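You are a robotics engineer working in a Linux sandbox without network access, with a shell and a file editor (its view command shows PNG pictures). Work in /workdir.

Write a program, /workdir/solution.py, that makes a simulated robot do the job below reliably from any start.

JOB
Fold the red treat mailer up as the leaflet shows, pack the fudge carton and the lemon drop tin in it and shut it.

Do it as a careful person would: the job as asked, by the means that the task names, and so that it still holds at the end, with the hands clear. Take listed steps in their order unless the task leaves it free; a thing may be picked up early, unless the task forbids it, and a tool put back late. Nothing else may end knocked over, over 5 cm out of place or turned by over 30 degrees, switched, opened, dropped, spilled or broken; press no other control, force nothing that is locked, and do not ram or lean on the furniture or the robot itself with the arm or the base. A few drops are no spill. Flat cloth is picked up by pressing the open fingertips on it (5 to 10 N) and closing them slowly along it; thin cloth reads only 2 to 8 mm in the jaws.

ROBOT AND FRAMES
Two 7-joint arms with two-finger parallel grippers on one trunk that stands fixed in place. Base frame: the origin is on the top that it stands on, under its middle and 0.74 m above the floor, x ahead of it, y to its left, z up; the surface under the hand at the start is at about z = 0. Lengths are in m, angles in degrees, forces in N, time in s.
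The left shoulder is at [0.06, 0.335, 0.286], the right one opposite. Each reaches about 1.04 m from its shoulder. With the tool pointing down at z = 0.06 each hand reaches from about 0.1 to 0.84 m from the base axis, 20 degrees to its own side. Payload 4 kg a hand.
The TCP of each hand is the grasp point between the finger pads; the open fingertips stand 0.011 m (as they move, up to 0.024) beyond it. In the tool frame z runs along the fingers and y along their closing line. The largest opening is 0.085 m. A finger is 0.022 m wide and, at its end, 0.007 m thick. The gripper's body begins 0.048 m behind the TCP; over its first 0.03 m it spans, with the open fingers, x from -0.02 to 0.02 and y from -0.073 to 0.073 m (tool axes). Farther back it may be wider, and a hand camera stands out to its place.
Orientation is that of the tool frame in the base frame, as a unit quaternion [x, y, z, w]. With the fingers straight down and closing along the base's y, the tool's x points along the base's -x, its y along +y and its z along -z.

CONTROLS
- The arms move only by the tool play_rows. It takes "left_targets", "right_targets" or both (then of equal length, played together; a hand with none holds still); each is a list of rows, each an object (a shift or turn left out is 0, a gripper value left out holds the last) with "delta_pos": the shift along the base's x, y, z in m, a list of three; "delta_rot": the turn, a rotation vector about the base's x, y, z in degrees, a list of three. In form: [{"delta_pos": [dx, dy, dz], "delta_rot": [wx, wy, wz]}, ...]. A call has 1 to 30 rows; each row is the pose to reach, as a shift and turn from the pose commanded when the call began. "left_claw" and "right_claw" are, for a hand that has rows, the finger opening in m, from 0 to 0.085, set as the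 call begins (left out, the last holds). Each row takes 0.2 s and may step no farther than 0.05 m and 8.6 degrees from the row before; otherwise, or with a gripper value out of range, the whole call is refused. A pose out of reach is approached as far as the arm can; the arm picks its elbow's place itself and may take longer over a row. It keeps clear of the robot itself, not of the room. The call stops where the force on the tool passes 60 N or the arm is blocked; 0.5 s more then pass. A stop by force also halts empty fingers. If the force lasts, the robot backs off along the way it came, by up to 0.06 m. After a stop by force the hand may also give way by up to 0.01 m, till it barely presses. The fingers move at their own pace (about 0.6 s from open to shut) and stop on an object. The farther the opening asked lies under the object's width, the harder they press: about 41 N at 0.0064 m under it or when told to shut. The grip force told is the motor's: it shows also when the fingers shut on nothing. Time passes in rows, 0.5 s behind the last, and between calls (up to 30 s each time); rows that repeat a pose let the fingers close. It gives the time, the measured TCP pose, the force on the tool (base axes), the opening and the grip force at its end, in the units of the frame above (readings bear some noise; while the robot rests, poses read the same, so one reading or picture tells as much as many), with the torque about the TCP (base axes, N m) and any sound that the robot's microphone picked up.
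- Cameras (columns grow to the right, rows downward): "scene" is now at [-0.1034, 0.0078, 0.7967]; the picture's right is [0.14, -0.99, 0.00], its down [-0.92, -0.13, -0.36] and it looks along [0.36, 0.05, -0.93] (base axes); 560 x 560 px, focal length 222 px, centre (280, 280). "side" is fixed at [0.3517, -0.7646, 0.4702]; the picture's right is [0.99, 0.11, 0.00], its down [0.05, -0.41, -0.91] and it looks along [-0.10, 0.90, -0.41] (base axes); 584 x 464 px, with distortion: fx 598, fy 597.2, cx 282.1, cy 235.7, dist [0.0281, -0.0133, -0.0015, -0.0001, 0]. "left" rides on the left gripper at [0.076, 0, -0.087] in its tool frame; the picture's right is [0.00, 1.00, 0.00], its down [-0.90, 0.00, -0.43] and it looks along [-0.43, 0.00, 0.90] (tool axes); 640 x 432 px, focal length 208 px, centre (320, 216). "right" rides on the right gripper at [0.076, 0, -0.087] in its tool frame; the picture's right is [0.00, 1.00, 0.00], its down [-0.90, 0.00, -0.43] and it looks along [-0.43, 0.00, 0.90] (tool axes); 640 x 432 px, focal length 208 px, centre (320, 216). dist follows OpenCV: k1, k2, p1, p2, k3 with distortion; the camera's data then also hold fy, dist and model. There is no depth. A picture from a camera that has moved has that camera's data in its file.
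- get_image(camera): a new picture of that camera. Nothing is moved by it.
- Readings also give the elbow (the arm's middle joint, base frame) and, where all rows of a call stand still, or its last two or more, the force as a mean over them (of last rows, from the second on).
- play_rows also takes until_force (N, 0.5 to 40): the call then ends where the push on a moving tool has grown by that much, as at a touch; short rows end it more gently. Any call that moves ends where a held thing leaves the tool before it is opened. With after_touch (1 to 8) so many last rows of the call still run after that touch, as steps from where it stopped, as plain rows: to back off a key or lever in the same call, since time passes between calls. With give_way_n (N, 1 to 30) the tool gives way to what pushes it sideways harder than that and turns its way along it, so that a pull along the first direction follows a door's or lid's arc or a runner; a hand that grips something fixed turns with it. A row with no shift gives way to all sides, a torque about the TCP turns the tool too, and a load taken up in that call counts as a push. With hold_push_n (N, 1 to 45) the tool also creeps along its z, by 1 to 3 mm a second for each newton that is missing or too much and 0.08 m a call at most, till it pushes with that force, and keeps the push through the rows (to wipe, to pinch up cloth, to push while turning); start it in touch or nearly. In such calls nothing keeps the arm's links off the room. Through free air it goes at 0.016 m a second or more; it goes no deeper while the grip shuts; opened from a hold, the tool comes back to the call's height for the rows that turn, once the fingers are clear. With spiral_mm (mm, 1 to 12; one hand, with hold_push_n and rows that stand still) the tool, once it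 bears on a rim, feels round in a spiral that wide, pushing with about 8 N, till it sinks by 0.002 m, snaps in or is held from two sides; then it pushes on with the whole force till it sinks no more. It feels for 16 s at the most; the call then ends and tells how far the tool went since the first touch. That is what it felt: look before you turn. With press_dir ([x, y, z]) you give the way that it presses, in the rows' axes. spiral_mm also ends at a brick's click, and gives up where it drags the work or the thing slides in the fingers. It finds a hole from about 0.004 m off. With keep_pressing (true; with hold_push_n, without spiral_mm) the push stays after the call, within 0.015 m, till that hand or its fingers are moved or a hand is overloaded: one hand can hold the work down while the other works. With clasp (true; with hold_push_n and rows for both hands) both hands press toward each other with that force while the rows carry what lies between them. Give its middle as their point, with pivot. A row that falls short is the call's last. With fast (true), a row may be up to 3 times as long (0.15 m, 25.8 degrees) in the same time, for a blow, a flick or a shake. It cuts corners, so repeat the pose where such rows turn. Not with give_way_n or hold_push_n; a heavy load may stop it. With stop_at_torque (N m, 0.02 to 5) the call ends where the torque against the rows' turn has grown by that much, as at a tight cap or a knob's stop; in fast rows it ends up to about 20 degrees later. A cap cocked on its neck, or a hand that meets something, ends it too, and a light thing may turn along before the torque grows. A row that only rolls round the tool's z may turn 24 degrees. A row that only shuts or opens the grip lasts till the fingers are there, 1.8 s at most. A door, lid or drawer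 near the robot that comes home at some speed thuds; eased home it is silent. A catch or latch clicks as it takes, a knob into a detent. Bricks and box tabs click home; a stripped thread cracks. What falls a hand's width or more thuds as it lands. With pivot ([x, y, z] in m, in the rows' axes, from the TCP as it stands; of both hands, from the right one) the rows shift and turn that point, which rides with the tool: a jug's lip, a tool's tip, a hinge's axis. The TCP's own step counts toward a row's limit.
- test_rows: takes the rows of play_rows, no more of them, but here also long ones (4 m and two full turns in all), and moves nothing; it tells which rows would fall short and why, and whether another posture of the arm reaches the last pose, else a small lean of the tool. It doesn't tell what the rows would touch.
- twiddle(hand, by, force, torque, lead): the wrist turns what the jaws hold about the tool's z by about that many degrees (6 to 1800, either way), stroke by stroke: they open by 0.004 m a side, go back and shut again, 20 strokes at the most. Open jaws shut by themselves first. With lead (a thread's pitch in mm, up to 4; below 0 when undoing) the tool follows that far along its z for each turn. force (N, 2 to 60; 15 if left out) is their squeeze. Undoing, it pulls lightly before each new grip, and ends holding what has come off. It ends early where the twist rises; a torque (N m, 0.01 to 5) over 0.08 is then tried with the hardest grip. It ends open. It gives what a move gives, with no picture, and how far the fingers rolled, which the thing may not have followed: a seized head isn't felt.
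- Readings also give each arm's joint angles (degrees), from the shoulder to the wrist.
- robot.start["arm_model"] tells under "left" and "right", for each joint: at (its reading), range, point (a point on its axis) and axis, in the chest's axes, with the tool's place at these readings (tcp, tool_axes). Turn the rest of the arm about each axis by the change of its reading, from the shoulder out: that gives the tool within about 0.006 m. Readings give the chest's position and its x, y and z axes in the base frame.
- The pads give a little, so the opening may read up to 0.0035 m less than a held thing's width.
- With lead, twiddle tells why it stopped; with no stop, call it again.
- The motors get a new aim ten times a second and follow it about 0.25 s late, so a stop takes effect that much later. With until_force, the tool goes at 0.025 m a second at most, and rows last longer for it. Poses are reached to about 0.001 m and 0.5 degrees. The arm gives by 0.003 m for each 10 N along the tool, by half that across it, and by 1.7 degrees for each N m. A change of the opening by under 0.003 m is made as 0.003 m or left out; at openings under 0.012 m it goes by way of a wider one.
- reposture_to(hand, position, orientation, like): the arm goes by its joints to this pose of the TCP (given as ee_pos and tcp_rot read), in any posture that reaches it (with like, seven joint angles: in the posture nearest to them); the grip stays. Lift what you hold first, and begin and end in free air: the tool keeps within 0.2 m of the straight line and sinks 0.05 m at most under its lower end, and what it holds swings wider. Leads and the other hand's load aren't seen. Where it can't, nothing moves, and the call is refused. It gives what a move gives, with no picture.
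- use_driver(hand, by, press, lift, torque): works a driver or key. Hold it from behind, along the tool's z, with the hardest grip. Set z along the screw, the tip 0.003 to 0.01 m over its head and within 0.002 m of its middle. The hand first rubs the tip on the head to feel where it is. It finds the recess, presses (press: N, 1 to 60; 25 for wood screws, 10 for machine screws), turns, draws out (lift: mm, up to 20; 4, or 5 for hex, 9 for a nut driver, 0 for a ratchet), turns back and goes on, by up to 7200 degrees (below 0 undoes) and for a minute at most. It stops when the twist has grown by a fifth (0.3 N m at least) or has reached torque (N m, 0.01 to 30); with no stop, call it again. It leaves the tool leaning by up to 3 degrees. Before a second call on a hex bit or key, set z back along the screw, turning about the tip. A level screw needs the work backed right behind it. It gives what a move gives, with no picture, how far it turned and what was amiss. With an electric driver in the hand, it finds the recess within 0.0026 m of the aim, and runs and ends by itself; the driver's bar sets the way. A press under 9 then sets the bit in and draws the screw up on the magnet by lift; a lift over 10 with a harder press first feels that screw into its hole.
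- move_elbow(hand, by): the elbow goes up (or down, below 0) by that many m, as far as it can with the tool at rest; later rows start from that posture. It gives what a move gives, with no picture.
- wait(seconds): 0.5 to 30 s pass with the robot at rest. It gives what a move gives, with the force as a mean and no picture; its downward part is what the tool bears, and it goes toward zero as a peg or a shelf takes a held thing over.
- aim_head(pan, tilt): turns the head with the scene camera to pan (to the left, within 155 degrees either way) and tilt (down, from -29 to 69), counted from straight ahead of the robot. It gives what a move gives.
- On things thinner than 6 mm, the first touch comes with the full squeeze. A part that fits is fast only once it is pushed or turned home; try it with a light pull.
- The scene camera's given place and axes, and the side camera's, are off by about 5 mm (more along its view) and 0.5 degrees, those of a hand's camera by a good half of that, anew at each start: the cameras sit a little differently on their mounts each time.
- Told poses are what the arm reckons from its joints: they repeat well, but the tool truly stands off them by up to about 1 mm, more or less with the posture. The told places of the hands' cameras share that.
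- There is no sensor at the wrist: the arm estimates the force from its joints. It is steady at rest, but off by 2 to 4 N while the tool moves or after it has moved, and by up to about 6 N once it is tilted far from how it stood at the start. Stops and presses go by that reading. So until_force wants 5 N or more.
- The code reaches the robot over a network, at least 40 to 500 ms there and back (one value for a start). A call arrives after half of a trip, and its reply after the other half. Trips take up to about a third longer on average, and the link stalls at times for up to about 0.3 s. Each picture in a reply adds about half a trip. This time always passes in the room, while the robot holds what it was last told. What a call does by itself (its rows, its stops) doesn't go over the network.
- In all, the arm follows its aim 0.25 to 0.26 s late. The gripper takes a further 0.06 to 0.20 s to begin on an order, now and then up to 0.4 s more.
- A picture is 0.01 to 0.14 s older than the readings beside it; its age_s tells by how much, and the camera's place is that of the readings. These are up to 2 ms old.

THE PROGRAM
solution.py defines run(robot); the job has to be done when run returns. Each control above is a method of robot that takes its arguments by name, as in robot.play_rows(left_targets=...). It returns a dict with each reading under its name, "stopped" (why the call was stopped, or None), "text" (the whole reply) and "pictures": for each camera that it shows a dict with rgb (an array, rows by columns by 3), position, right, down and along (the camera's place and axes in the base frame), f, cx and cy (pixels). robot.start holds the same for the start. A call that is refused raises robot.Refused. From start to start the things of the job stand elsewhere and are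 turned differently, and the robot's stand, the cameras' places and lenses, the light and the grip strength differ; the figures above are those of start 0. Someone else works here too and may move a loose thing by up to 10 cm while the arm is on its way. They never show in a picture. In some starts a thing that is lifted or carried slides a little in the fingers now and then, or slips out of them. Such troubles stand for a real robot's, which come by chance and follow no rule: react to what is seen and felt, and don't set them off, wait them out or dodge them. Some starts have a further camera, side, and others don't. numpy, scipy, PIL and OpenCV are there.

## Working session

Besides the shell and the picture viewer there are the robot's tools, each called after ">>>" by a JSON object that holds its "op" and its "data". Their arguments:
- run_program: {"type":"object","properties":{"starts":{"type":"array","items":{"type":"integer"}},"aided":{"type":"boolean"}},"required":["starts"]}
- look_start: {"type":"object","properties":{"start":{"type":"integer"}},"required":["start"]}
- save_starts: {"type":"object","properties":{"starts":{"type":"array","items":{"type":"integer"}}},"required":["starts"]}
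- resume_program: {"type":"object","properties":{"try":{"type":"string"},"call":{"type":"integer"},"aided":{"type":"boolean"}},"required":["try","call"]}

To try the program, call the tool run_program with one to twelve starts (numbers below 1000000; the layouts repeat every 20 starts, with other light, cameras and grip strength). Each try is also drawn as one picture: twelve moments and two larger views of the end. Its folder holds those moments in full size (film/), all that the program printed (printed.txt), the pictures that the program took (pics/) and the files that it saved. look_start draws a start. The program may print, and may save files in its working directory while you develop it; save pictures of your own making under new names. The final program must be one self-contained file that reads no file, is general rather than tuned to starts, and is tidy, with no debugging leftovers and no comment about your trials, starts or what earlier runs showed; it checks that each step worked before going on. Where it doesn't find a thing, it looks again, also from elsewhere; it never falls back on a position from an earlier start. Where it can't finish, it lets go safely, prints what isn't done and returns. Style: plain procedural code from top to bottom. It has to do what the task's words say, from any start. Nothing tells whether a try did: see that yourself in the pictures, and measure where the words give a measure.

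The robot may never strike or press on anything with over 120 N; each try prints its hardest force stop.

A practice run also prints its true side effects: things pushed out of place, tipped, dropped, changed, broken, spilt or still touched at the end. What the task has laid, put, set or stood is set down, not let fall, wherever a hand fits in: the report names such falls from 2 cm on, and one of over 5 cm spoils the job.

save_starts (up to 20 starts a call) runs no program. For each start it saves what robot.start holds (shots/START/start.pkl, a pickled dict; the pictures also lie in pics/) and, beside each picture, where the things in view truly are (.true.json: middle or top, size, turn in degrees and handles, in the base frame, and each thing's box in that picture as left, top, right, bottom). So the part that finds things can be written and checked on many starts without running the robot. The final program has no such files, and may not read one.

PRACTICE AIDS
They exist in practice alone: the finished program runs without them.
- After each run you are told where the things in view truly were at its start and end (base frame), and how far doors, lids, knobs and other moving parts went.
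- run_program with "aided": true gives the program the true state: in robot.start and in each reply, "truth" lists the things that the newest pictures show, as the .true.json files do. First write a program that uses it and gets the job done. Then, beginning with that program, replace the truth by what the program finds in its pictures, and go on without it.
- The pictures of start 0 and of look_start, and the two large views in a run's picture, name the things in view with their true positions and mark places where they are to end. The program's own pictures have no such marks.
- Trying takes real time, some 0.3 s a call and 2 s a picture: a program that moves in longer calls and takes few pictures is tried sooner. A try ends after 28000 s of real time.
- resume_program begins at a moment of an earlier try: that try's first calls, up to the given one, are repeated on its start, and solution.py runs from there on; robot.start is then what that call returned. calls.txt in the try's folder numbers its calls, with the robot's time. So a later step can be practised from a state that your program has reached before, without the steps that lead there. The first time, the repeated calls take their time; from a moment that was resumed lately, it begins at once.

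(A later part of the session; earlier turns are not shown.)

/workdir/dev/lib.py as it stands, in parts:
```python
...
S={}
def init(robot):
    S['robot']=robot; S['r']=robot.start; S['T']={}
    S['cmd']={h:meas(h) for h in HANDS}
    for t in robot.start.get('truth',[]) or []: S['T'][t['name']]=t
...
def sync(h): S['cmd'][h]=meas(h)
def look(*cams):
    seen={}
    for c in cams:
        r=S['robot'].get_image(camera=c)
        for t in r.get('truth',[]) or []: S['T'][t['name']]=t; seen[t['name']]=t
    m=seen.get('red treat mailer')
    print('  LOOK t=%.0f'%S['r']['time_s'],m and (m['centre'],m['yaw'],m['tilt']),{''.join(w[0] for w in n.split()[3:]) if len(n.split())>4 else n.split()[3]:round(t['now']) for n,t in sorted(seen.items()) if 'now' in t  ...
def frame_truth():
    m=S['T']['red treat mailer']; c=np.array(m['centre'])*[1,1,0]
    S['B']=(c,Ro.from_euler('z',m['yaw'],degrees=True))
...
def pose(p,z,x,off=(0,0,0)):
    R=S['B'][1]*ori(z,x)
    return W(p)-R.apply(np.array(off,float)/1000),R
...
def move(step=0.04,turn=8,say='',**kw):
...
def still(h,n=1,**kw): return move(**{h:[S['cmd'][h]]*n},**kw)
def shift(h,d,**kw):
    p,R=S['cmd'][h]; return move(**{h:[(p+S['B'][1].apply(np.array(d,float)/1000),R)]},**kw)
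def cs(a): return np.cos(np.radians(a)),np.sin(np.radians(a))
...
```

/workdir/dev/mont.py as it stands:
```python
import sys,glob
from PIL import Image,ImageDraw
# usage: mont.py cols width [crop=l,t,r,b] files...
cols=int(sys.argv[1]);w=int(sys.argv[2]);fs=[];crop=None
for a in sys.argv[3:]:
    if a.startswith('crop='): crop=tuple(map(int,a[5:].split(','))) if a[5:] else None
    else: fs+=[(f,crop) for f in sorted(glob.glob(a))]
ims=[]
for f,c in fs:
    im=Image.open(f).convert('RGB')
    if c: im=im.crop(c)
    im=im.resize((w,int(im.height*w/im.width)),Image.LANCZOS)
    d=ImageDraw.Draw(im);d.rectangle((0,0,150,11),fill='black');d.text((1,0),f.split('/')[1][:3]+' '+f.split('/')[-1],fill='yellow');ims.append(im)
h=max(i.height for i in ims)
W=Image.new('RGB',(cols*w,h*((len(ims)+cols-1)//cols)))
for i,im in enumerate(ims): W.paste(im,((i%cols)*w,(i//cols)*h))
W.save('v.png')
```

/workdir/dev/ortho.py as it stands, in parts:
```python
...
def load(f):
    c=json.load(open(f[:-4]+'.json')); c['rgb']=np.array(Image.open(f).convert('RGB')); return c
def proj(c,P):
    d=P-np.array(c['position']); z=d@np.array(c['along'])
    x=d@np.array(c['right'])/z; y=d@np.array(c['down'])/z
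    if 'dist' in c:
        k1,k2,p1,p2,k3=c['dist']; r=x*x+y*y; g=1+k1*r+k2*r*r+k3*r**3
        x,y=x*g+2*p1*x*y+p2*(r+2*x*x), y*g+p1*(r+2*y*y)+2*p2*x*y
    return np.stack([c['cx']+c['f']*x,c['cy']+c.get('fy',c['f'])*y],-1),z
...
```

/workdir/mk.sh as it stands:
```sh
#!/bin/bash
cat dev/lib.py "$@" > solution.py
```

>>> {"op": "run_program", "data": {"starts": [10], "aided": true}}

```text
start 10: the program ran to its end; ended at 96 s after 39 calls; force stops 0; side effects: treat box is still touched; picture: runs/008_start10/film.png
truly, at the start (base frame, m): red treat mailer middle [0.386, 0.141, 0.002], turned 106.0 degrees; fudge carton middle [0.384, -0.13, 0.009], turned -89.0 degrees; red treat mailer inside top [0.382, 0.14, 0.003], turned 106.0 degrees; lemon drop tin middle [0.132, -0.115, 0.009], turned -180.0 degrees; red treat mailer left inner wall middle [0.438, -0.038, 0.002], turned to -0.0 degrees (shut 90.0, open 0.0); red treat mailer left wall top middle [0.429, -0.008, 0.002], turned to -0.0 degrees (shut 90.0, open 0.0); red treat mailer left outer wall middle [0.42, 0.023, 0.002], turned to -0.0 degrees (shut 90.0, open 0.0); red treat mailer left back ear middle [0.341, 0.011, 0.002], turned to 0.0 degrees (shut 90.0, open 0.0); mailer leaflet middle [0.638, 0.146, 0.133], turned -84.0 degrees; red treat mailer right front ear middle [0.431, 0.27, 0.002], turned to -0.0 degrees (shut 90.0, open 0.0); red treat mailer left front ear middle [0.493, 0.054, 0.002], turned to -0.0 degrees (shut 90.0, open 0.0); red treat mailer right outer wall middle [0.353, 0.258, 0.002], turned to -0.0 degrees (shut 90.0, open 0.0); red treat mailer right wall top middle [0.344, 0.29, 0.002], turned to -0.0 degrees (shut 90.0, open 0.0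); red treat mailer front wall middle [0.463, 0.163, 0.002], turned to 0.0 degrees (shut 90.0, open 0.0); red treat mailer right inner wall middle [0.335, 0.32, 0.002], turned to -0.0 degrees (shut 90.0, open 0.0); red treat mailer left lid wing middle [0.261, -0.002, 0.002], turned to 0.0 degrees (shut 90.0, open 0.0)
truly, at the end (base frame, m): red treat mailer middle [0.386, 0.139, 0.002], turned 105.0 degrees; fudge carton middle [0.384, -0.13, 0.009], turned -89.0 degrees; red treat mailer inside top [0.382, 0.138, 0.003], turned 105.0 degrees; lemon drop tin middle [0.132, -0.115, 0.009], turned -180.0 degrees; red treat mailer back wall middle [0.308, 0.118, 0.002], turned to 0.4 degrees (shut 90.0, open 0.0); red treat mailer front wall middle [0.451, 0.157, 0.026], turned to 58.0 degrees (shut 90.0, open 0.0); red treat mailer left front ear middle [0.48, 0.048, 0.025], turned to -0.0 degrees (shut 90.0, open 0.0); red treat mailer right back ear middle [0.28, 0.227, 0.002], turned to 0.1 degrees (shut 90.0, open 0.0); red treat mailer left back ear middle [0.34, 0.01, 0.002], turned to 0.1 degrees (shut 90.0, open 0.0); mailer leaflet middle [0.638, 0.146, 0.133], turned -84.0 degrees; red treat mailer lid middle [0.232, 0.097, 0.002], turned to -0.1 degrees (shut 90.0, open 0.0); red treat mailer right outer wall middle [0.354, 0.257, 0.002], turned to 0.6 degrees (shut 90.0, open 0.0); red treat mailer left outer wall middle [0.419, 0.021, 0.002], turned to 0.5 degrees (shut 90.0, open 0.0); red treat mailer right front ear middle [0.42, 0.265, 0.025], turned to -0.0 degrees (shut 90.0, open 0.0); red treat mailer right wall top middle [0.345, 0.289, 0.002], turned to -0.0 degrees (shut 90.0, open 0.0); red treat mailer left wall top middle [0.427, -0.01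, 0.002], turned to -0.0 degrees (shut 90.0, open 0.0)
truly, parts that move: red treat mailer left inner wall turns from 90 (shut) to 0 (open) degrees: -0 at the start, -0 to -0 on the way, -0 at the end; red treat mailer left wall top turns from 90 (shut) to 0 (open) degrees: -0 at the start, -0 to -0 on the way, -0 at the end; red treat mailer left outer wall turns from 90 (shut) to 0 (open) degrees: -0 at the start, -0 to 0.5 on the way, 0.5 at the end; red treat mailer left back ear turns from 90 (shut) to 0 (open) degrees: 0 at the start, 0 to 0.1 on the way, 0.1 at the end; red treat mailer right front ear turns from 90 (shut) to 0 (open) degrees: -0 at the start, -0 to -0 on the way, -0 at the end; red treat mailer left front ear turns from 90 (shut) to 0 (open) degrees: -0 at the start, -0 to -0 on the way, -0 at the end; red treat mailer right outer wall turns from 90 (shut) to 0 (open) degrees: -0 at the start, -0 to 0.6 on the way, 0.6 at the end; red treat mailer right wall top turns from 90 (shut) to 0 (open) degrees: -0 at the start, -0 to -0 on the way, -0 at the end
touchL left t=6 tcp [-0.5 34.6 17.2] err [-0.5  0.1 12.2] 0.1 F [-0.7 -0.5  0.5] w 0.0852 stopped in row 1 (left hand): the force on the tool changed 
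hold left t=7 tcp [-0.4 34.8 16.8] err [-0.4  0.3 -0.4] 0.1 F [ 0.9  1.5 24.2] w 0.0856 
touchR right t=9 tcp [ -24.6 -125.2   24.1] err [ 0.4 -0.2  9.1] 0.3 F [-0.7 -1.4  1.7] w 0.0 stopped in row 7 (right hand): the force on the tool changed
up right t=10 tcp [ -24.6 -125.2   24.1] err [ 0.4 -0.2 -0.3] 0.3 F [-0.3 -1.6  1.2] w 0.0 
edge right t=13 tcp [ -25.1 -120.6   25.3] err [-0.1  4.4  0.9] 0.4 F [ 1.5 -6.7  0.1] w 0.0 
arc right t=15 tcp [ -25.7 -118.1   44.3] err [-0.7 -2.4  0.1] 0.6 F [ 1.3 -8.5 -2.6] w 0.0 
  LOOK t=15 ([0.386, 0.14, 0.005], 106.0, 3) {'bw': 4, 'fw': 10}
arc right t=18 tcp [ -24.9 -102.6   66.6] err [0.1 0.6 1. ] 0.3 F [0.7 0.2 1.3] w 0.0 
  LOOK t=18 ([0.386, 0.14, 0.002], 106.0, 0) {'fw': 4}
off right t=19 tcp [ -25.1 -126.8   71.6] err [-0.1  0.3  1.7] 0.5 F [0.4 0.2 1.3] w 0.0 
  LOOK t=19 ([0.386, 0.14, 0.002], 106.0, 0) {'fw': 4}
a60 right t=24 tcp [ -27.1 -100.5   66.7] err [-2.1 -7.6  7.7] 1.0 F [  0.5 -11.    5.4] w 0.0 
  LOOK t=24 ([0.385, 0.139, 0.002], 105.0, 0) {'fw': 47}
  LOOK t=26 ([0.385, 0.139, 0.002], 105.0, 0) {'fw': 20}
a75 right t=30 tcp [-25.2 -81.1  62.5] err [-0.2 -2.2  3.5] 0.3 F [ 1.8 -4.8  1. ] w 0.0 
  LOOK t=30 ([0.385, 0.139, 0.002], 105.0, 0) {'fw': 70}
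  LOOK t=32 ([0.385, 0.139, 0.002], 105.0, 0) {'fw': 34}
a90 right t=36 tcp [-25.4 -64.8  60.3] err [-0.4 -0.9  1.3] 0.2 F [ 1.7 -4.  -2.4] w 0.0 
  LOOK t=36 ([0.385, 0.139, 0.004], 105.0, 2) {'bw': 2, 'fw': 85}
  LOOK t=38 ([0.385, 0.139, 0.002], 105.0, 0) {'fw': 42}
a105 right t=43 tcp [-25.2 -54.4  72.3] err [-0.2 -2.1  2.8] 0.3 F [ 0.6 -5.6  0.3] w 0.0 
  LOOK t=43 ([0.385, 0.139, 0.004], 105.0, 3) {'bw': 3, 'fw': 98}
  LOOK t=46 ([0.385, 0.139, 0.002], 105.0, 0) {'fw': 49}
a120 right t=50 tcp [-25.6 -43.1  68.3] err [-0.6 -1.8  2.9] 0.3 F [ 0.9 -5.2 -0.1] w 0.0 
  LOOK t=50 ([0.385, 0.139, 0.002], 105.0, 0) {'fw': 115}
  LOOK t=53 ([0.385, 0.139, 0.002], 105.0, 0) {'fw': 58}
  LOOK t=53 ([0.386, 0.139, 0.002], 105.0, 0) {'fw': 58}
  LOOK t=53 ([0.386, 0.139, 0.002], 105.0, 0) {'fw': 58}
```

```bash
cd /workdir; tail -6 runs/008_start10/calls.txt; cat > dev/e2.py <<'E'
def run(robot):
    init(robot); look('scene'); frame_truth()
    T0=(0,0,24); T1=(0,0,11)
    P=lambda y,z: pose((-25,y,z),(0,0,-1),(0,1,0),T0)
    hz=(0,-0.45,-1)
    move(left=[pose((0,35,30),hz,(0,1,0),T1),pose((0,75,30),hz,(0,1,0),T1),pose((0,75,10),hz,(0,1,0),T1)])
    r=shift('left',(0,0,-15),until_force=6,say='touchL')
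    r=still('left',5,hold_push_n=25,keep_pressing=True,press_dir=[0,0,-1],say='hold')
    def at(a):
        c,s=cs(a)
        return P(-51.4-48*c-1.6*s-11,1.6+48*s-1.6*c)
    for A,wait in ((135,0),(135,10),(150,0),(165,0),(175,0),(181,0)):
        move(right=[P(-130,30),P(-100,30)]+[at(a) for a in np.linspace(80,A,8)],step=0.008,say='a%d'%A)
        if wait: robot.wait(seconds=wait)
        look('side')
        move(right=[at(a) for a in np.linspace(A,80,6)]+[P(-110,30)],step=0.012)
        look('side')
E
./mk.sh dev/e2.py
```

```text
34 53.5 s get_image
35 64.3 s wait
36 64.6 s get_image
37 95.4 s wait
38 95.6 s get_image
39 95.9 s get_image
```

>>> {"op": "resume_program", "data": {"try": "008_start10", "call": 37, "aided": true}}

```text
start 10: the program ran to its end; ended at 142 s after 18 calls; force stops 0; side effects: treat box front is still touched; treat box back is still touched; picture: runs/009_start10/film.png
truly, at the start (base frame, m): red treat mailer middle [0.386, 0.141, 0.002], turned 106.0 degrees; fudge carton middle [0.384, -0.13, 0.009], turned -89.0 degrees; red treat mailer inside top [0.382, 0.14, 0.003], turned 106.0 degrees; lemon drop tin middle [0.132, -0.115, 0.009], turned -180.0 degrees; red treat mailer left inner wall middle [0.438, -0.038, 0.002], turned to -0.0 degrees (shut 90.0, open 0.0); red treat mailer left wall top middle [0.429, -0.008, 0.002], turned to -0.0 degrees (shut 90.0, open 0.0); red treat mailer left outer wall middle [0.42, 0.023, 0.002], turned to -0.0 degrees (shut 90.0, open 0.0); red treat mailer left back ear middle [0.341, 0.011, 0.002], turned to 0.0 degrees (shut 90.0, open 0.0); mailer leaflet middle [0.638, 0.146, 0.133], turned -84.0 degrees; red treat mailer right front ear middle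 [0.431, 0.27, 0.002], turned to -0.0 degrees (shut 90.0, open 0.0); red treat mailer left front ear middle [0.493, 0.054, 0.002], turned to -0.0 degrees (shut 90.0, open 0.0); red treat mailer right outer wall middle [0.353, 0.258, 0.002], turned to -0.0 degrees (shut 90.0, open 0.0); red treat mailer right wall top middle [0.344, 0.29, 0.002], turned to -0.0 degrees (shut 90.0, open 0.0); red treat mailer front wall middle [0.463, 0.163, 0.002], turned to 0.0 degrees (shut 90.0, open 0.0); red treat mailer right inner wall middle [0.335, 0.32, 0.002], turned to -0.0 degrees (shut 90.0, open 0.0); red treat mailer left lid wing middle [0.261, -0.002, 0.002], turned to 0.0 degrees (shut 90.0, open 0.0)
truly, at the end (base frame, m): red treat mailer middle [0.386, 0.139, 0.002], turned 105.0 degrees; fudge carton middle [0.384, -0.13, 0.009], turned -89.0 degrees; red treat mailer inside top [0.382, 0.138, 0.003], turned 105.0 degrees; lemon drop tin middle [0.132, -0.115, 0.009], turned -180.0 degrees; red treat mailer back wall middle [0.308, 0.118, 0.002], turned to -0.0 degrees (shut 90.0, open 0.0); red treat mailer front wall middle [0.413, 0.147, 0.019], turned to 143.0 degrees (shut 90.0, open 0.0); red treat mailer lid middle [0.232, 0.097, 0.002], turned to 0.3 degrees (shut 90.0, open 0.0); red treat mailer left front ear middle [0.445, 0.039, 0.021], turned to -10.0 degrees (shut 90.0, open 0.0); red treat mailer left back ear middle [0.339, 0.01, 0.002], turned to 0.2 degrees (shut 90.0, open 0.0); red treat mailer right back ear middle [0.28, 0.227, 0.002], turned to 0.2 degrees (shut 90.0, open 0.0); red treat mailer left outer wall middle [0.417, 0.021, 0.002], turned to 0.0 degrees (shut 90.0, open 0.0); red treat mailer left lid wing middle [0.258,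 -0.002, 0.002], turned to 0.1 degrees (shut 90.0, open 0.0); red treat mailer right lid wing middle [0.204, 0.197, 0.002], turned to 0.1 degrees (shut 90.0, open 0.0); red treat mailer right front ear middle [0.387, 0.256, 0.021], turned to -10.0 degrees (shut 90.0, open 0.0); red treat mailer left wall top middle [0.426, -0.01, 0.002], turned to -0.0 degrees (shut 90.0, open 0.0); red treat mailer right outer wall middle [0.354, 0.257, 0.002], turned to 0.0 degrees (shut 90.0, open 0.0)
truly, parts that move: red treat mailer left inner wall turns from 90 (shut) to 0 (open) degrees: -0 at the start, -0 to -0 on the way, -0 at the end; red treat mailer left wall top turns from 90 (shut) to 0 (open) degrees: -0 at the start, -0 to -0 on the way, -0 at the end; red treat mailer left outer wall turns from 90 (shut) to 0 (open) degrees: -0 at the start, -0 to 0.5 on the way, 0 at the end; red treat mailer left back ear turns from 90 (shut) to 0 (open) degrees: 0 at the start, 0 to 0.2 on the way, 0.2 at the end; red treat mailer right front ear turns from 90 (shut) to 0 (open) degrees: -0 at the start, -10 to -0 on the way, -10 at the end; red treat mailer left front ear turns from 90 (shut) to 0 (open) degrees: -0 at the start, -10 to -0 on the way, -10 at the end; red treat mailer right outer wall turns from 90 (shut) to 0 (open) degrees: -0 at the start, -0 to 0.6 on the way, 0 at the end; red treat mailer right wall top turns from 90 (shut) to 0 (open) degrees: -0 at the start, -0 to -0 on the way, -0 at the end
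  LOOK t=95 ([0.386, 0.139, 0.002], 105.0, 0) {'fw': 58}
 left t=98 tcp [ 0.4 79.2 16.4] err [ 0.4 -0.3 -3.6] 0.5 F [-1.6  1.4 16.8] w 0.0856 
touchL left t=99 tcp [ 0.4 79.7 16.8] err [ 0.4  0.2 11.8] 0.2 F [-0.7  1.6  4.1] w 0.0856 stopped in row 1 (left hand): the force on the tool changed 
hold left t=100 tcp [ 0.3 79.7 16.3] err [ 0.3  0.2 -0.5] 0.3 F [-0.   1.8 24.6] w 0.0856 
a135 right t=105 tcp [-25.3 -31.7  62.3] err [-0.3 -2.1  1.6] 0.3 F [-0.  -4.7  2.6] w 0.0 
  LOOK t=105 ([0.385, 0.139, 0.005], 105.0, 4) {'bw': 4, 'fw': 133}
  LOOK t=108 ([0.386, 0.139, 0.002], 105.0, 1) {'fw': 68}
a135 right t=113 tcp [-25.3 -31.1  62.1] err [-0.3 -1.5  1.4] 0.4 F [-0.  -3.9  1.9] w 0.0 
  LOOK t=113 ([0.385, 0.139, 0.004], 105.0, 3) {'bw': 2, 'fw': 134}
  LOOK t=126 ([0.386, 0.139, 0.002], 105.0, 1) {'fw': 79}
a150 right t=133 tcp [-25.4 -27.7  56.9] err [-0.4 -6.   5.9] 0.9 F [-0.9 -7.2  6.8] w 0.0 
  LOOK t=133 ([0.386, 0.139, 0.002], 105.0, 0) {'fw': 140, 'lfe': -5, 'rfe': -5}
  LOOK t=136 ([0.386, 0.139, 0.002], 105.0, 0) {'fw': 81, 'lfe': -1, 'rfe': -1}
a165 right t=142 tcp [-25.4 -24.8  55.2] err [-0.4 -8.3 15.6] 1.2 F [-2.  -8.4 22.8] w 0.0 
head pan, tilt: [10.3, 68.1] [35.1, 54.6, -32.6, 77.3, 32.5, 56.3, 120.3]
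```

```bash
cd /workdir; cat > dev/e2.py <<'E'
def run(robot):
    init(robot); look('scene'); frame_truth()
    T0=(0,0,24); T1=(0,0,11)
    P=lambda y,z: pose((-25,y,z),(0,0,-1),(0,1,0),T0)
    hz=(0,-0.45,-1)
    shift('left',(0,0,25)); sync('left')
    move(left=[pose((0,25,30),hz,(0,1,0),T1),pose((0,25,10),hz,(0,1,0),T1)])
    r=shift('left',(0,0,-15),until_force=6,say='touchL')
    r=still('left',5,hold_push_n=25,keep_pressing=True,press_dir=[0,0,-1],say='hold')
    def at(a):
        c,s=cs(a)
        return P(-51.4-48*c-1.6*s-11,1.6+48*s-1.6*c)
    for A,wait in ((120,5),(120,10),(120,20),(120,30),(136,5),(136,10),(136,30)):
        move(right=[P(-110,30),P(-100,30)]+[at(a) for a in np.linspace(80,A,5)],step=0.02,say='a%d'%A)
        if wait: robot.wait(seconds=wait)
        look('side')
        move(right=[at(a) for a in np.linspace(A,80,4)]+[P(-110,30)],step=0.02)
        look('side')
    for w in (10,30,30,30):
        S['r']=robot.wait(seconds=w); look('side')
E
./mk.sh dev/e2.py
```

```text
(no output)
```

>>> {"op": "resume_program", "data": {"try": "008_start10", "call": 37, "aided": true}}

```text
start 10: the program ran to its end; ended at 355 s after 48 calls; force stops 0; side effects: treat box is still touched; picture: runs/010_start10/film.png
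truly, at the start (base frame, m): red treat mailer middle [0.386, 0.141, 0.002], turned 106.0 degrees; fudge carton middle [0.384, -0.13, 0.009], turned -89.0 degrees; red treat mailer inside top [0.382, 0.14, 0.003], turned 106.0 degrees; lemon drop tin middle [0.132, -0.115, 0.009], turned -180.0 degrees; red treat mailer left inner wall middle [0.438, -0.038, 0.002], turned to -0.0 degrees (shut 90.0, open 0.0); red treat mailer left wall top middle [0.429, -0.008, 0.002], turned to -0.0 degrees (shut 90.0, open 0.0); red treat mailer left outer wall middle [0.42, 0.023, 0.002], turned to -0.0 degrees (shut 90.0, open 0.0); red treat mailer left back ear middle [0.341, 0.011, 0.002], turned to 0.0 degrees (shut 90.0, open 0.0); mailer leaflet middle [0.638, 0.146, 0.133], turned -84.0 degrees; red treat mailer right front ear middle [0.431, 0.27, 0.002], turned to -0.0 degrees (shut 90.0, open 0.0); red treat mailer left front ear middle [0.493, 0.054, 0.002], turned to -0.0 degrees (shut 90.0, open 0.0); red treat mailer right outer wall middle [0.353, 0.258, 0.002], turned to -0.0 degrees (shut 90.0, open 0.0); red treat mailer right wall top middle [0.344, 0.29, 0.002], turned to -0.0 degrees (shut 90.0, open 0.0); red treat mailer front wall middle [0.463, 0.163, 0.002], turned to 0.0 degrees (shut 90.0, open 0.0); red treat mailer right inner wall middle [0.335, 0.32, 0.002], turned to -0.0 degrees (shut 90.0, open 0.0); red treat mailer left lid wing middle [0.261, -0.002, 0.002], turned to 0.0 degrees (shut 90.0, open 0.0)
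truly, at the end (base frame, m): red treat mailer middle [0.387, 0.139, 0.002], turned 105.0 degrees; fudge carton middle [0.384, -0.13, 0.009], turned -89.0 degrees; red treat mailer inside top [0.383, 0.137, 0.003], turned 105.0 degrees; lemon drop tin middle [0.132, -0.115, 0.009], turned -180.0 degrees; red treat mailer back wall middle [0.309, 0.117, 0.002], turned to 0.1 degrees (shut 90.0, open 0.0); red treat mailer front wall middle [0.442, 0.154, 0.03], turned to 78.5 degrees (shut 90.0, open 0.0); red treat mailer left front ear middle [0.471, 0.045, 0.029], turned to -0.1 degrees (shut 90.0, open 0.0); red treat mailer right back ear middle [0.281, 0.226, 0.002], turned to 0.1 degrees (shut 90.0, open 0.0); red treat mailer left back ear middle [0.34, 0.009, 0.002], turned to 0.1 degrees (shut 90.0, open 0.0); red treat mailer right outer wall middle [0.354, 0.257, 0.002], turned to 0.2 degrees (shut 90.0, open 0.0); red treat mailer left outer wall middle [0.419, 0.02, 0.002], turned to 0.2 degrees (shut 90.0, open 0.0); red treat mailer lid middle [0.233, 0.097, 0.002], turned to -0.1 degrees (shut 90.0, open 0.0); mailer leaflet middle [0.638, 0.146, 0.133], turned -84.0 degrees; red treat mailer right front ear middle [0.412, 0.262, 0.029], turned to -0.1 degrees (shut 90.0, open 0.0); red treat mailer right wall top middle [0.346, 0.288, 0.002], turned to -0.0 degrees (shut 90.0, open 0.0); red treat mailer left wall top middle [0.427, -0.011, 0.002], turned to -0.0 degrees (shut 90.0, open 0.0)
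truly, parts that move: red treat mailer left inner wall turns from 90 (shut) to 0 (open) degrees: -0 at the start, -0 to -0 on the way, -0 at the end; red treat mailer left wall top turns from 90 (shut) to 0 (open) degrees: -0 at the start, -0 to -0 on the way, -0 at the end; red treat mailer left outer wall turns from 90 (shut) to 0 (open) degrees: -0 at the start, -0 to 0.5 on the way, 0.2 at the end; red treat mailer left back ear turns from 90 (shut) to 0 (open) degrees: 0 at the start, 0 to 0.1 on the way, 0.1 at the end; red treat mailer right front ear turns from 90 (shut) to 0 (open) degrees: -0 at the start, -0.2 to -0 on the way, -0.1 at the end; red treat mailer left front ear turns from 90 (shut) to 0 (open) degrees: -0 at the start, -0.1 to -0 on the way, -0.1 at the end; red treat mailer right outer wall turns from 90 (shut) to 0 (open) degrees: -0 at the start, -0 to 0.6 on the way, 0.2 at the end; red treat mailer right wall top turns from 90 (shut) to 0 (open) degrees: -0 at the start, -0 to -0 on the way, -0 at the end
  LOOK t=95 ([0.386, 0.139, 0.002], 105.0, 0) {'fw': 58}
 left t=97 tcp [ 1.  34.2 32.6] err [ 0.4  0.1 -8.9] 0.3 F [-0.6 -0.7 -1.2] w 0.0852 
touchL left t=99 tcp [ 0.1 29.2 17.2] err [ 0.1 -0.3 12.2] 0.1 F [-0.   0.2  0.3] w 0.0852 stopped in row 1 (left hand): the force on the tool changed 
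hold left t=101 tcp [ 0.1 29.3 16.6] err [ 0.1 -0.2 -0.6] 0.3 F [ 2.1  2.  26. ] w 0.0856 
a120 right t=103 tcp [-25.2 -40.9  69.1] err [-0.2 -1.1  1.1] 0.4 F [ 0.  -4.2  1.6] w 0.0 
  LOOK t=103 ([0.386, 0.139, 0.002], 105.0, 0) {'fw': 119}
  LOOK t=111 ([0.386, 0.139, 0.002], 105.0, 0) {'fw': 69}
a120 right t=114 tcp [-25.2 -40.8  68.8] err [-0.2 -1.   0.8] 0.3 F [ 0.2 -4.4  0.5] w 0.0 
  LOOK t=114 ([0.386, 0.139, 0.002], 105.0, 0) {'fw': 119}
  LOOK t=127 ([0.386, 0.139, 0.002], 105.0, 0) {'fw': 70}
a120 right t=130 tcp [-25.1 -40.9  69. ] err [-0.1 -1.1  1. ] 0.4 F [ 0.3 -3.4  1.6] w 0.0 
  LOOK t=130 ([0.386, 0.139, 0.002], 105.0, 0) {'fw': 119}
  LOOK t=153 ([0.386, 0.139, 0.002], 105.0, 0) {'fw': 70}
a120 right t=155 tcp [-25.1 -40.9  68.9] err [-0.1 -1.1  0.9] 0.2 F [-0.9 -5.2  1.8] w 0.0 
  LOOK t=155 ([0.386, 0.139, 0.002], 105.0, 0) {'fw': 118}
  LOOK t=189 ([0.386, 0.139, 0.002], 105.0, 0) {'fw': 70}
a136 right t=191 tcp [-25.7 -31.2  63.5] err [-0.7 -2.2  3.4] 0.7 F [-1.1 -8.2  6.1] w 0.0 
  LOOK t=191 ([0.386, 0.139, 0.002], 105.0, 0) {'fw': 132}
  LOOK t=199 ([0.386, 0.139, 0.002], 105.0, 0) {'fw': 78}
a136 right t=202 tcp [-25.7 -31.2  63.4] err [-0.7 -2.2  3.3] 0.8 F [ 2.1 -6.7  4.5] w 0.0 
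  LOOK t=202 ([0.386, 0.139, 0.002], 105.0, 0) {'fw': 132}
  LOOK t=215 ([0.386, 0.139, 0.002], 105.0, 0) {'fw': 79}
a136 right t=218 tcp [-25.7 -31.3  63.6] err [-0.7 -2.3  3.5] 0.8 F [-0.8 -7.2  5.2] w 0.0 
  LOOK t=218 ([0.386, 0.139, 0.002], 105.0, 0) {'fw': 132}
  LOOK t=251 ([0.386, 0.139, 0.002], 105.0, 0) {'fw': 79}
  LOOK t=262 ([0.386, 0.139, 0.002], 105.0, 0) {'fw': 79}
  LOOK t=293 ([0.386, 0.139, 0.002], 105.0, 0) {'fw': 78}
  LOOK t=324 ([0.386, 0.139, 0.002], 105.0, 0) {'fw': 78}
  LOOK t=355 ([0.387, 0.139, 0.002], 105.0, 0) {'fw': 78}
```

```bash
cd /workdir
cat > dev/top.py <<'E'
import numpy as np,cv2,sys
sys.path.insert(0,'dev')
from ortho import *
s=280
Y,X=np.meshgrid(np.arange(0.7*s,-0.7*s,-1)/s,np.arange(0.9*s,-0.3*s,-1)/s)
P=np.stack([X,Y,0*X],-1);ims=[]
for k in range(20):
    c=load(f'shots/{k}/pics/000_scene.png');uv,z=proj(c,P)
    im=cv2.remap(c['rgb'],(uv[...,0]-.5).astype('f'),(uv[...,1]-.5).astype('f'),cv2.INTER_LINEAR)
    for x in np.arange(-.2,.9,.2):
        for y in np.arange(-.6,.7,.2): cv2.circle(im,(int((.7-y)*s),int((.9-x)*s)),2 if abs(x)+abs(y)>.01 else 4,(0,255,0),-1)
    cv2.putText(im,str(k),(5,25),0,.9,(0,0,0),2);ims.append(im)
Image.fromarray(np.vstack([np.hstack(ims[i*5:i*5+5]) for i in range(4)])).save('v.png')
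E
python3 dev/top.py
```

```text
(no output)
```

View /workdir/v.png

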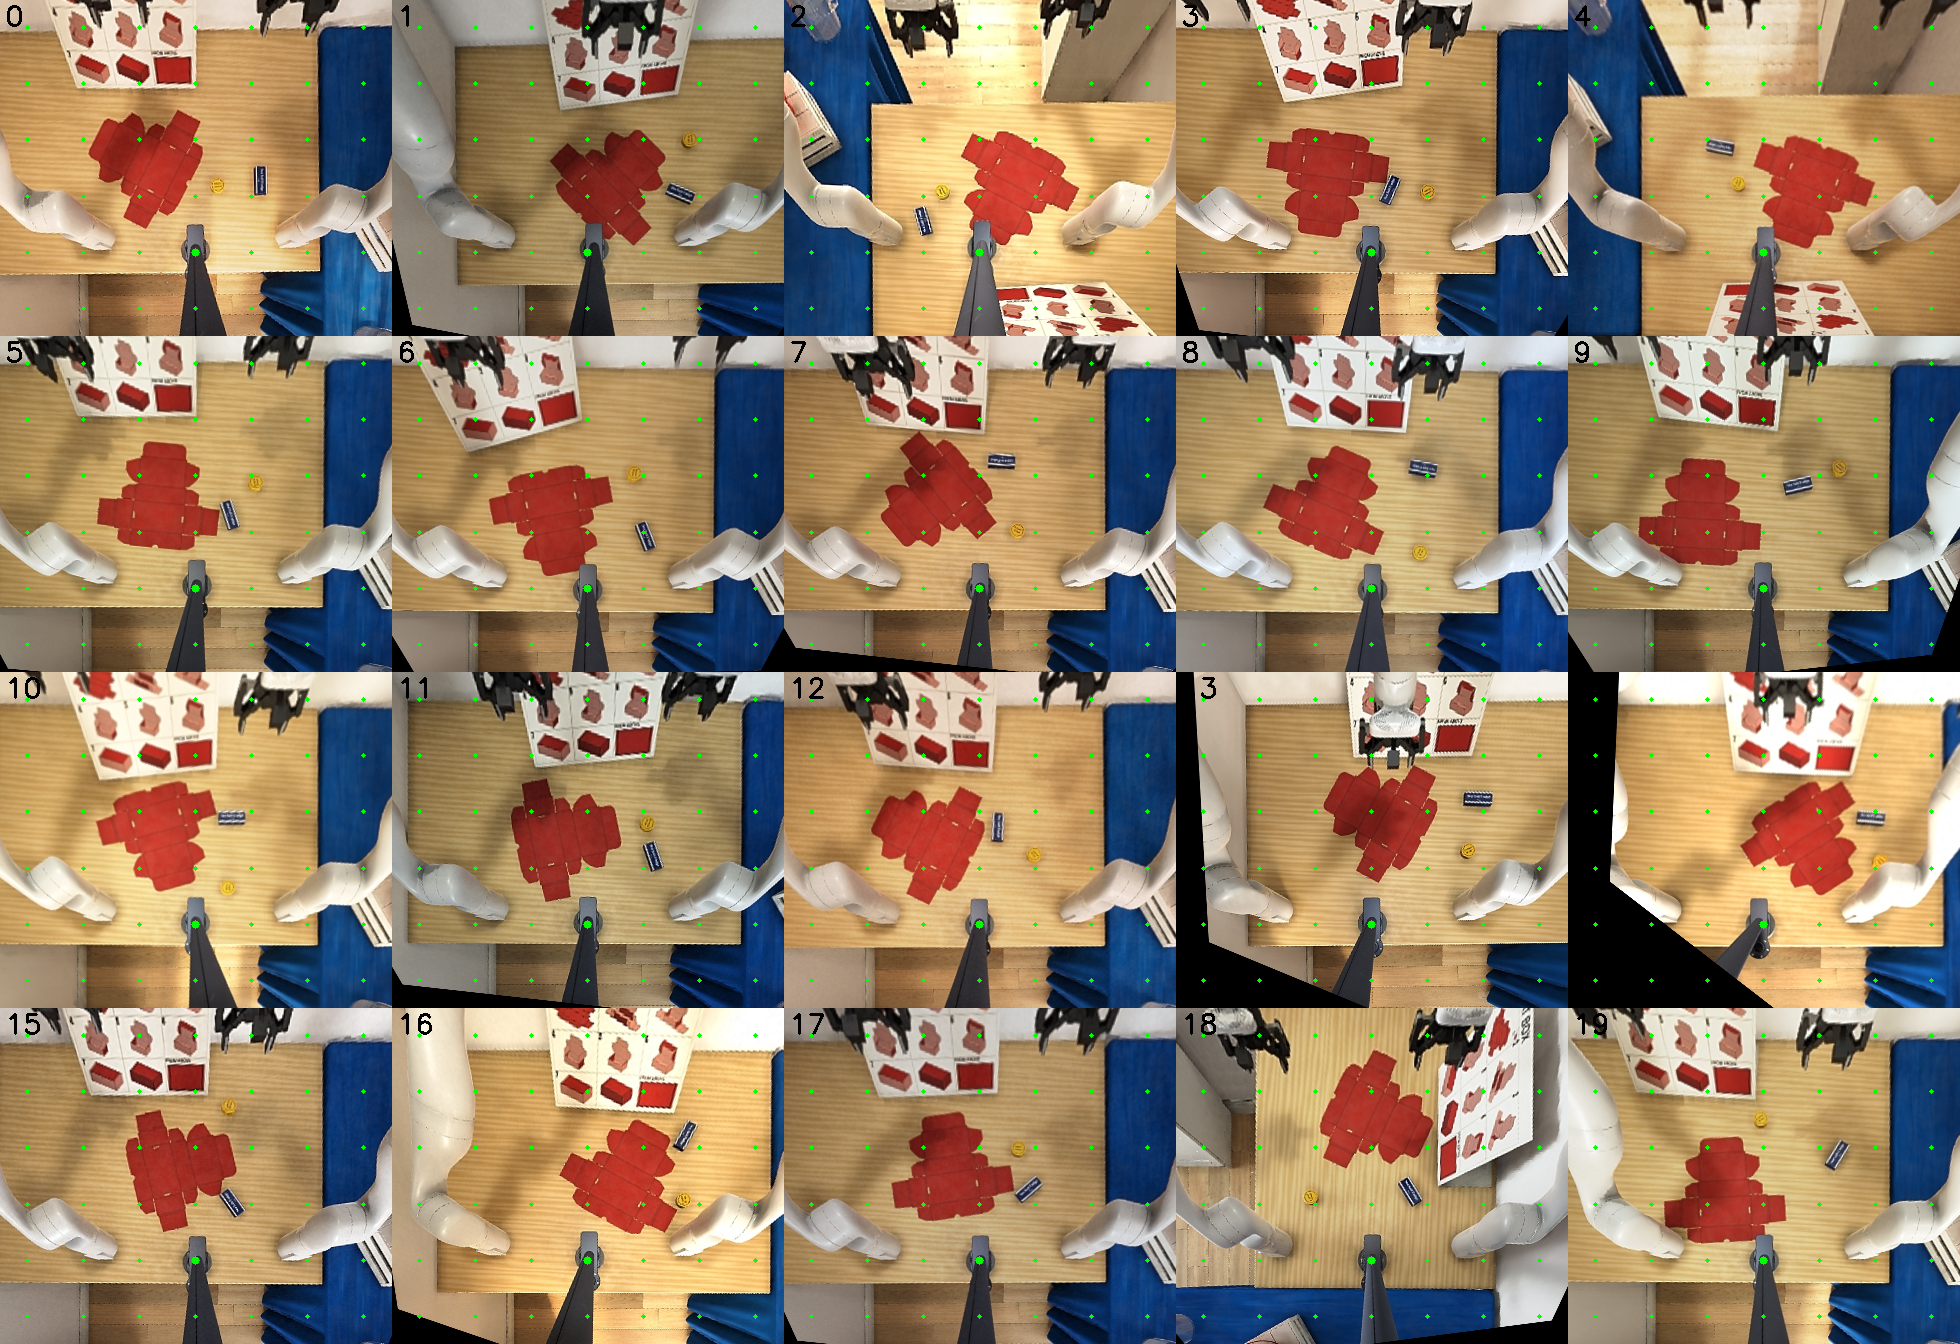

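```bash
cd /workdir
cat > dev/e3.py <<'E'
def run(robot):
    init(robot); S['B']=(np.zeros(3),Ro.identity())
    # right hand camera looks at left gripper
    tilt=Ro.from_euler('z',-90,degrees=True)
    L=lambda x: pose((380,120,200),(0,0,-1),x)
    Rr=pose((380,-40,290),(0,0.9,-0.43),(0,-0.43,-0.9))
    Rr=pose((380,-10,330),(0,0.9,0.1),(0,0.1,-0.9))
    move(right=[pose((400,-120,330),(0,0.3,-1),(-1,-1,0)),pose((380,-100,330),(0,1,-1),(0,-1,0)),Rr],left=[L((-1,0,0))],left_claw=0,right_claw=0.085)
    look('right')
    move(left=[L((-1,-1,0)),L((0,-1,0))]); look('right')
    still('left',3,left_claw=0.045); look('right','side')
E
./mk.sh dev/e3.py
```

```text
(no output)
```

>>> {"op": "run_program", "data": {"starts": [0]}}

```text
start 0: the program ran to its end; ended at 12 s after 7 calls; force stops 0; side effects: none; picture: runs/011_start0/film.png
truly, at the start (base frame, m): red treat mailer middle [0.297, 0.115, 0.002], turned -28.0 degrees; fudge carton middle [0.249, -0.233, 0.009], turned -180.0 degrees; red treat mailer inside top [0.299, 0.119, 0.003], turned -28.0 degrees; lemon drop tin middle [0.233, -0.081, 0.009], turned 96.0 degrees; red treat mailer right back ear middle [0.433, 0.133, 0.002], turned to 0.0 degrees (shut 90.0, open 0.0); red treat mailer right lid wing middle [0.463, 0.209, 0.002], turned to 0.0 degrees (shut 90.0, open 0.0); red treat mailer right outer wall middle [0.405, 0.058, 0.002], turned to -0.0 degrees (shut 90.0, open 0.0); red treat mailer right wall top middle [0.434, 0.043, 0.002], turned to -0.0 degrees (shut 90.0, open 0.0); mailer leaflet middle [0.681, 0.2, 0.133], turned -91.0 degrees; red treat mailer back wall middle [0.335, 0.187, 0.002], turned to -0.0 degrees (shut 90.0, open 0.0); red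 treat mailer right inner wall middle [0.462, 0.029, 0.002], turned to -0.0 degrees (shut 90.0, open 0.0); red treat mailer lid middle [0.371, 0.256, 0.002], turned to -0.0 degrees (shut 90.0, open 0.0); red treat mailer right front ear middle [0.36, -0.007, 0.002], turned to -0.0 degrees (shut 90.0, open 0.0); red treat mailer tuck flap middle [0.406, 0.323, 0.002], turned to -0.0 degrees (shut 90.0, open 0.0); red treat mailer front wall middle [0.26, 0.044, 0.002], turned to 0.0 degrees (shut 90.0, open 0.0); red treat mailer left back ear middle [0.234, 0.238, 0.002], turned to 0.0 degrees (shut 90.0, open 0.0)
truly, at the end (base frame, m): red treat mailer middle [0.297, 0.115, 0.002], turned -28.0 degrees; fudge carton middle [0.249, -0.233, 0.009], turned -180.0 degrees; red treat mailer inside top [0.299, 0.119, 0.003], turned -28.0 degrees; lemon drop tin middle [0.233, -0.081, 0.009], turned 96.0 degrees; red treat mailer right back ear middle [0.433, 0.133, 0.002], turned to 0.0 degrees (shut 90.0, open 0.0); red treat mailer right outer wall middle [0.405, 0.058, 0.002], turned to -0.0 degrees (shut 90.0, open 0.0); red treat mailer back wall middle [0.335, 0.187, 0.002], turned to -0.0 degrees (shut 90.0, open 0.0); red treat mailer right wall top middle [0.434, 0.043, 0.002], turned to -0.0 degrees (shut 90.0, open 0.0); red treat mailer right lid wing middle [0.463, 0.209, 0.002], turned to 0.0 degrees (shut 90.0, open 0.0); red treat mailer right inner wall middle [0.462, 0.029, 0.002], turned to -0.0 degrees (shut 90.0, open 0.0); red treat mailer right front ear middle [0.36, -0.007, 0.002], turned to -0.0 degrees (shut 90.0, open 0.0); red treat mailer lid middle [0.371, 0.256, 0.002], turned to -0.0 degrees (shut 90.0, open 0.0); red treat mailer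 front wall middle [0.26, 0.044, 0.002], turned to 0.0 degrees (shut 90.0, open 0.0); red treat mailer left back ear middle [0.234, 0.238, 0.002], turned to 0.0 degrees (shut 90.0, open 0.0); red treat mailer left outer wall middle [0.189, 0.172, 0.002], turned to -0.0 degrees (shut 90.0, open 0.0); red treat mailer tuck flap middle [0.406, 0.323, 0.002], turned to -0.0 degrees (shut 90.0, open 0.0)
truly, parts that move: red treat mailer right back ear turns from 90 (shut) to 0 (open) degrees: 0 at the start, 0 to 0 on the way, 0 at the end; red treat mailer right lid wing turns from 90 (shut) to 0 (open) degrees: 0 at the start, 0 to 0 on the way, 0 at the end; red treat mailer right outer wall turns from 90 (shut) to 0 (open) degrees: -0 at the start, -0 to -0 on the way, -0 at the end; red treat mailer right wall top turns from 90 (shut) to 0 (open) degrees: -0 at the start, -0 to -0 on the way, -0 at the end; red treat mailer back wall turns from 90 (shut) to 0 (open) degrees: -0 at the start, -0 to -0 on the way, -0 at the end; red treat mailer right inner wall turns from 90 (shut) to 0 (open) degrees: -0 at the start, -0 to -0 on the way, -0 at the end; red treat mailer lid turns from 90 (shut) to 0 (open) degrees: -0 at the start, -0 to -0 on the way, -0 at the end; red treat mailer right front ear turns from 90 (shut) to 0 (open) degrees: -0 at the start, -0 to -0 on the way, -0 at the end
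 left t=5 tcp [380.1 120.3 200.3] err [0.1 0.3 0.3] 0.2 F [0.2 1.4 0.2] w 0.0 stopped in row 19 (right hand): the arm was blocked; the com
 right t=5 tcp [376.5 -32.  337. ] err [ -3.5 -22.    7. ] 12.4 F [-3.4  0.8  2.4] w 0.0853 stopped in row 19 (right hand): the arm was blocked; the com
  LOOK t=5 None {}
  LOOK t=8 None {}
  LOOK t=11 None {}
```

```bash
cd /workdir; ls runs/011_start0/pics/*.png; python3 dev/mont.py 2 640 $(ls runs/011_start0/pics/*right.png | tail -3) $(ls runs/011_start0/pics/*side.png | tail -1)
```

```text
runs/011_start0/pics/000_left.png
runs/011_start0/pics/000_right.png
runs/011_start0/pics/000_scene.png
runs/011_start0/pics/000_side.png
runs/011_start0/pics/002_right.png
runs/011_start0/pics/005_right.png
runs/011_start0/pics/008_right.png
runs/011_start0/pics/009_side.png
```

View /workdir/v.png

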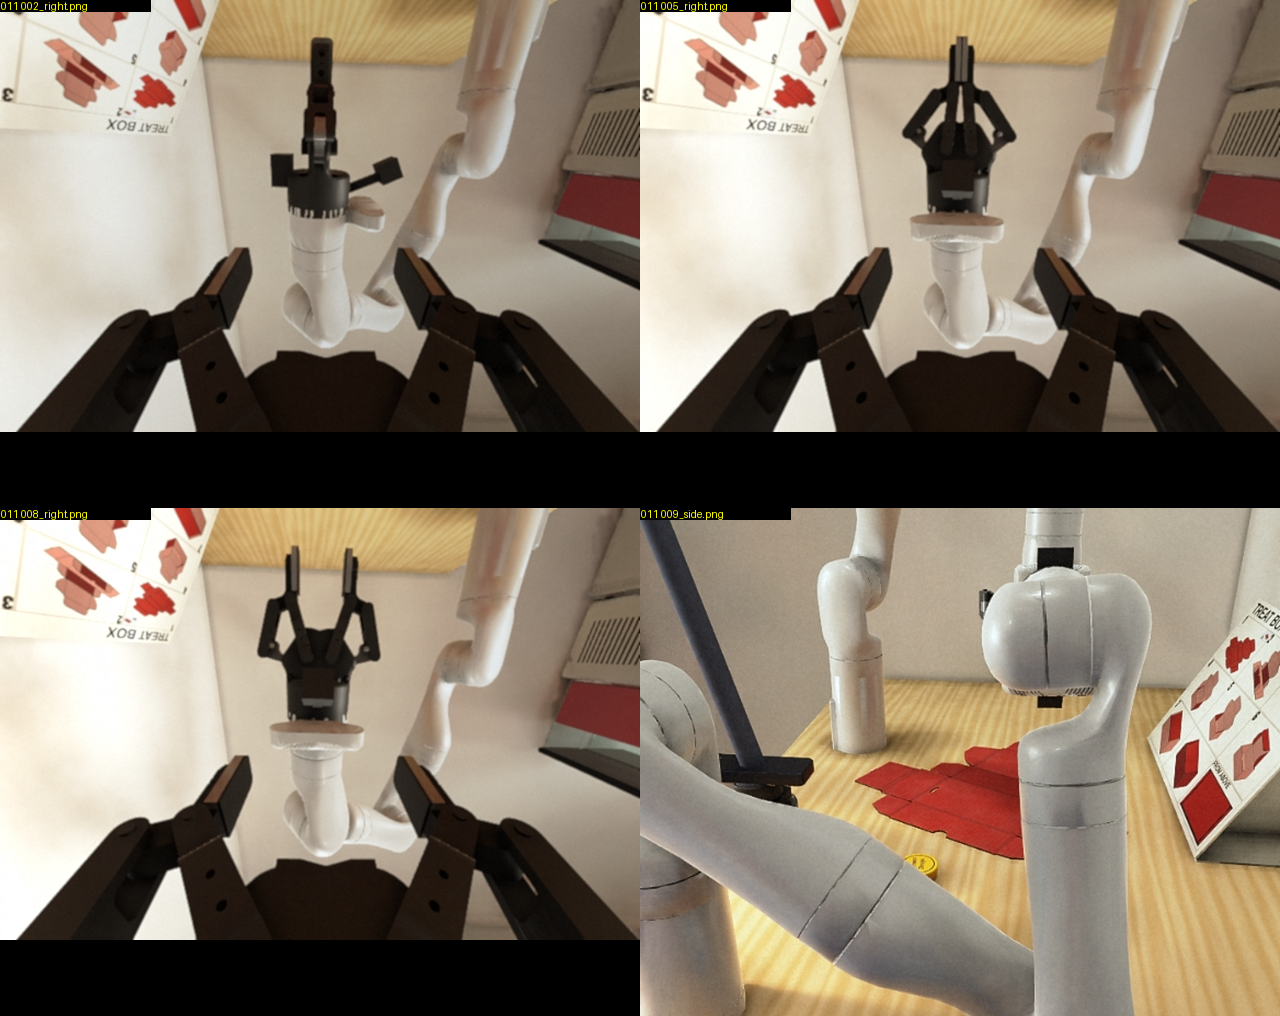

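```bash
cd /workdir; cat > dev/g.py <<'E'
import sys; sys.path.insert(0,'dev')
from ortho import *
s=4;ims=[]
for f in ('002','005','008'):
    c=load(f'runs/011_start0/pics/{f}_right.png')
    X,Z=np.meshgrid(np.arange(-100*s,70*s)/s,np.arange(200*s,-30*s,-1)/s)
    P=np.stack([0.38+X/1000,0*X+0.12-0.008,0.2+Z/1000],-1);uv,z=proj(c,P)
    im=cv2.remap(c['rgb'],(uv[...,0]-.5).astype('f'),(uv[...,1]-.5).astype('f'),cv2.INTER_CUBIC)
    im=(255*(im/255)**.55).astype('uint8')
    for x in range(-100,70,20): cv2.line(im,((x+100)*s,0),((x+100)*s,2000),(0,200,255),1);cv2.putText(im,str(x),((x+100)*s,12),0,.4,(0,0,255))
    for x in range(-20,200,20): cv2.line(im,(0,(200-x)*s),(2000,(200-x)*s),(0,200,255),1);cv2.putText(im,str(x),(0,(200-x)*s),0,.4,(0,0,255))
    ims.append(im)
Image.fromarray(np.hstack(ims)).save('v.png')
E
python3 dev/g.py
```

```text
(no output)
```

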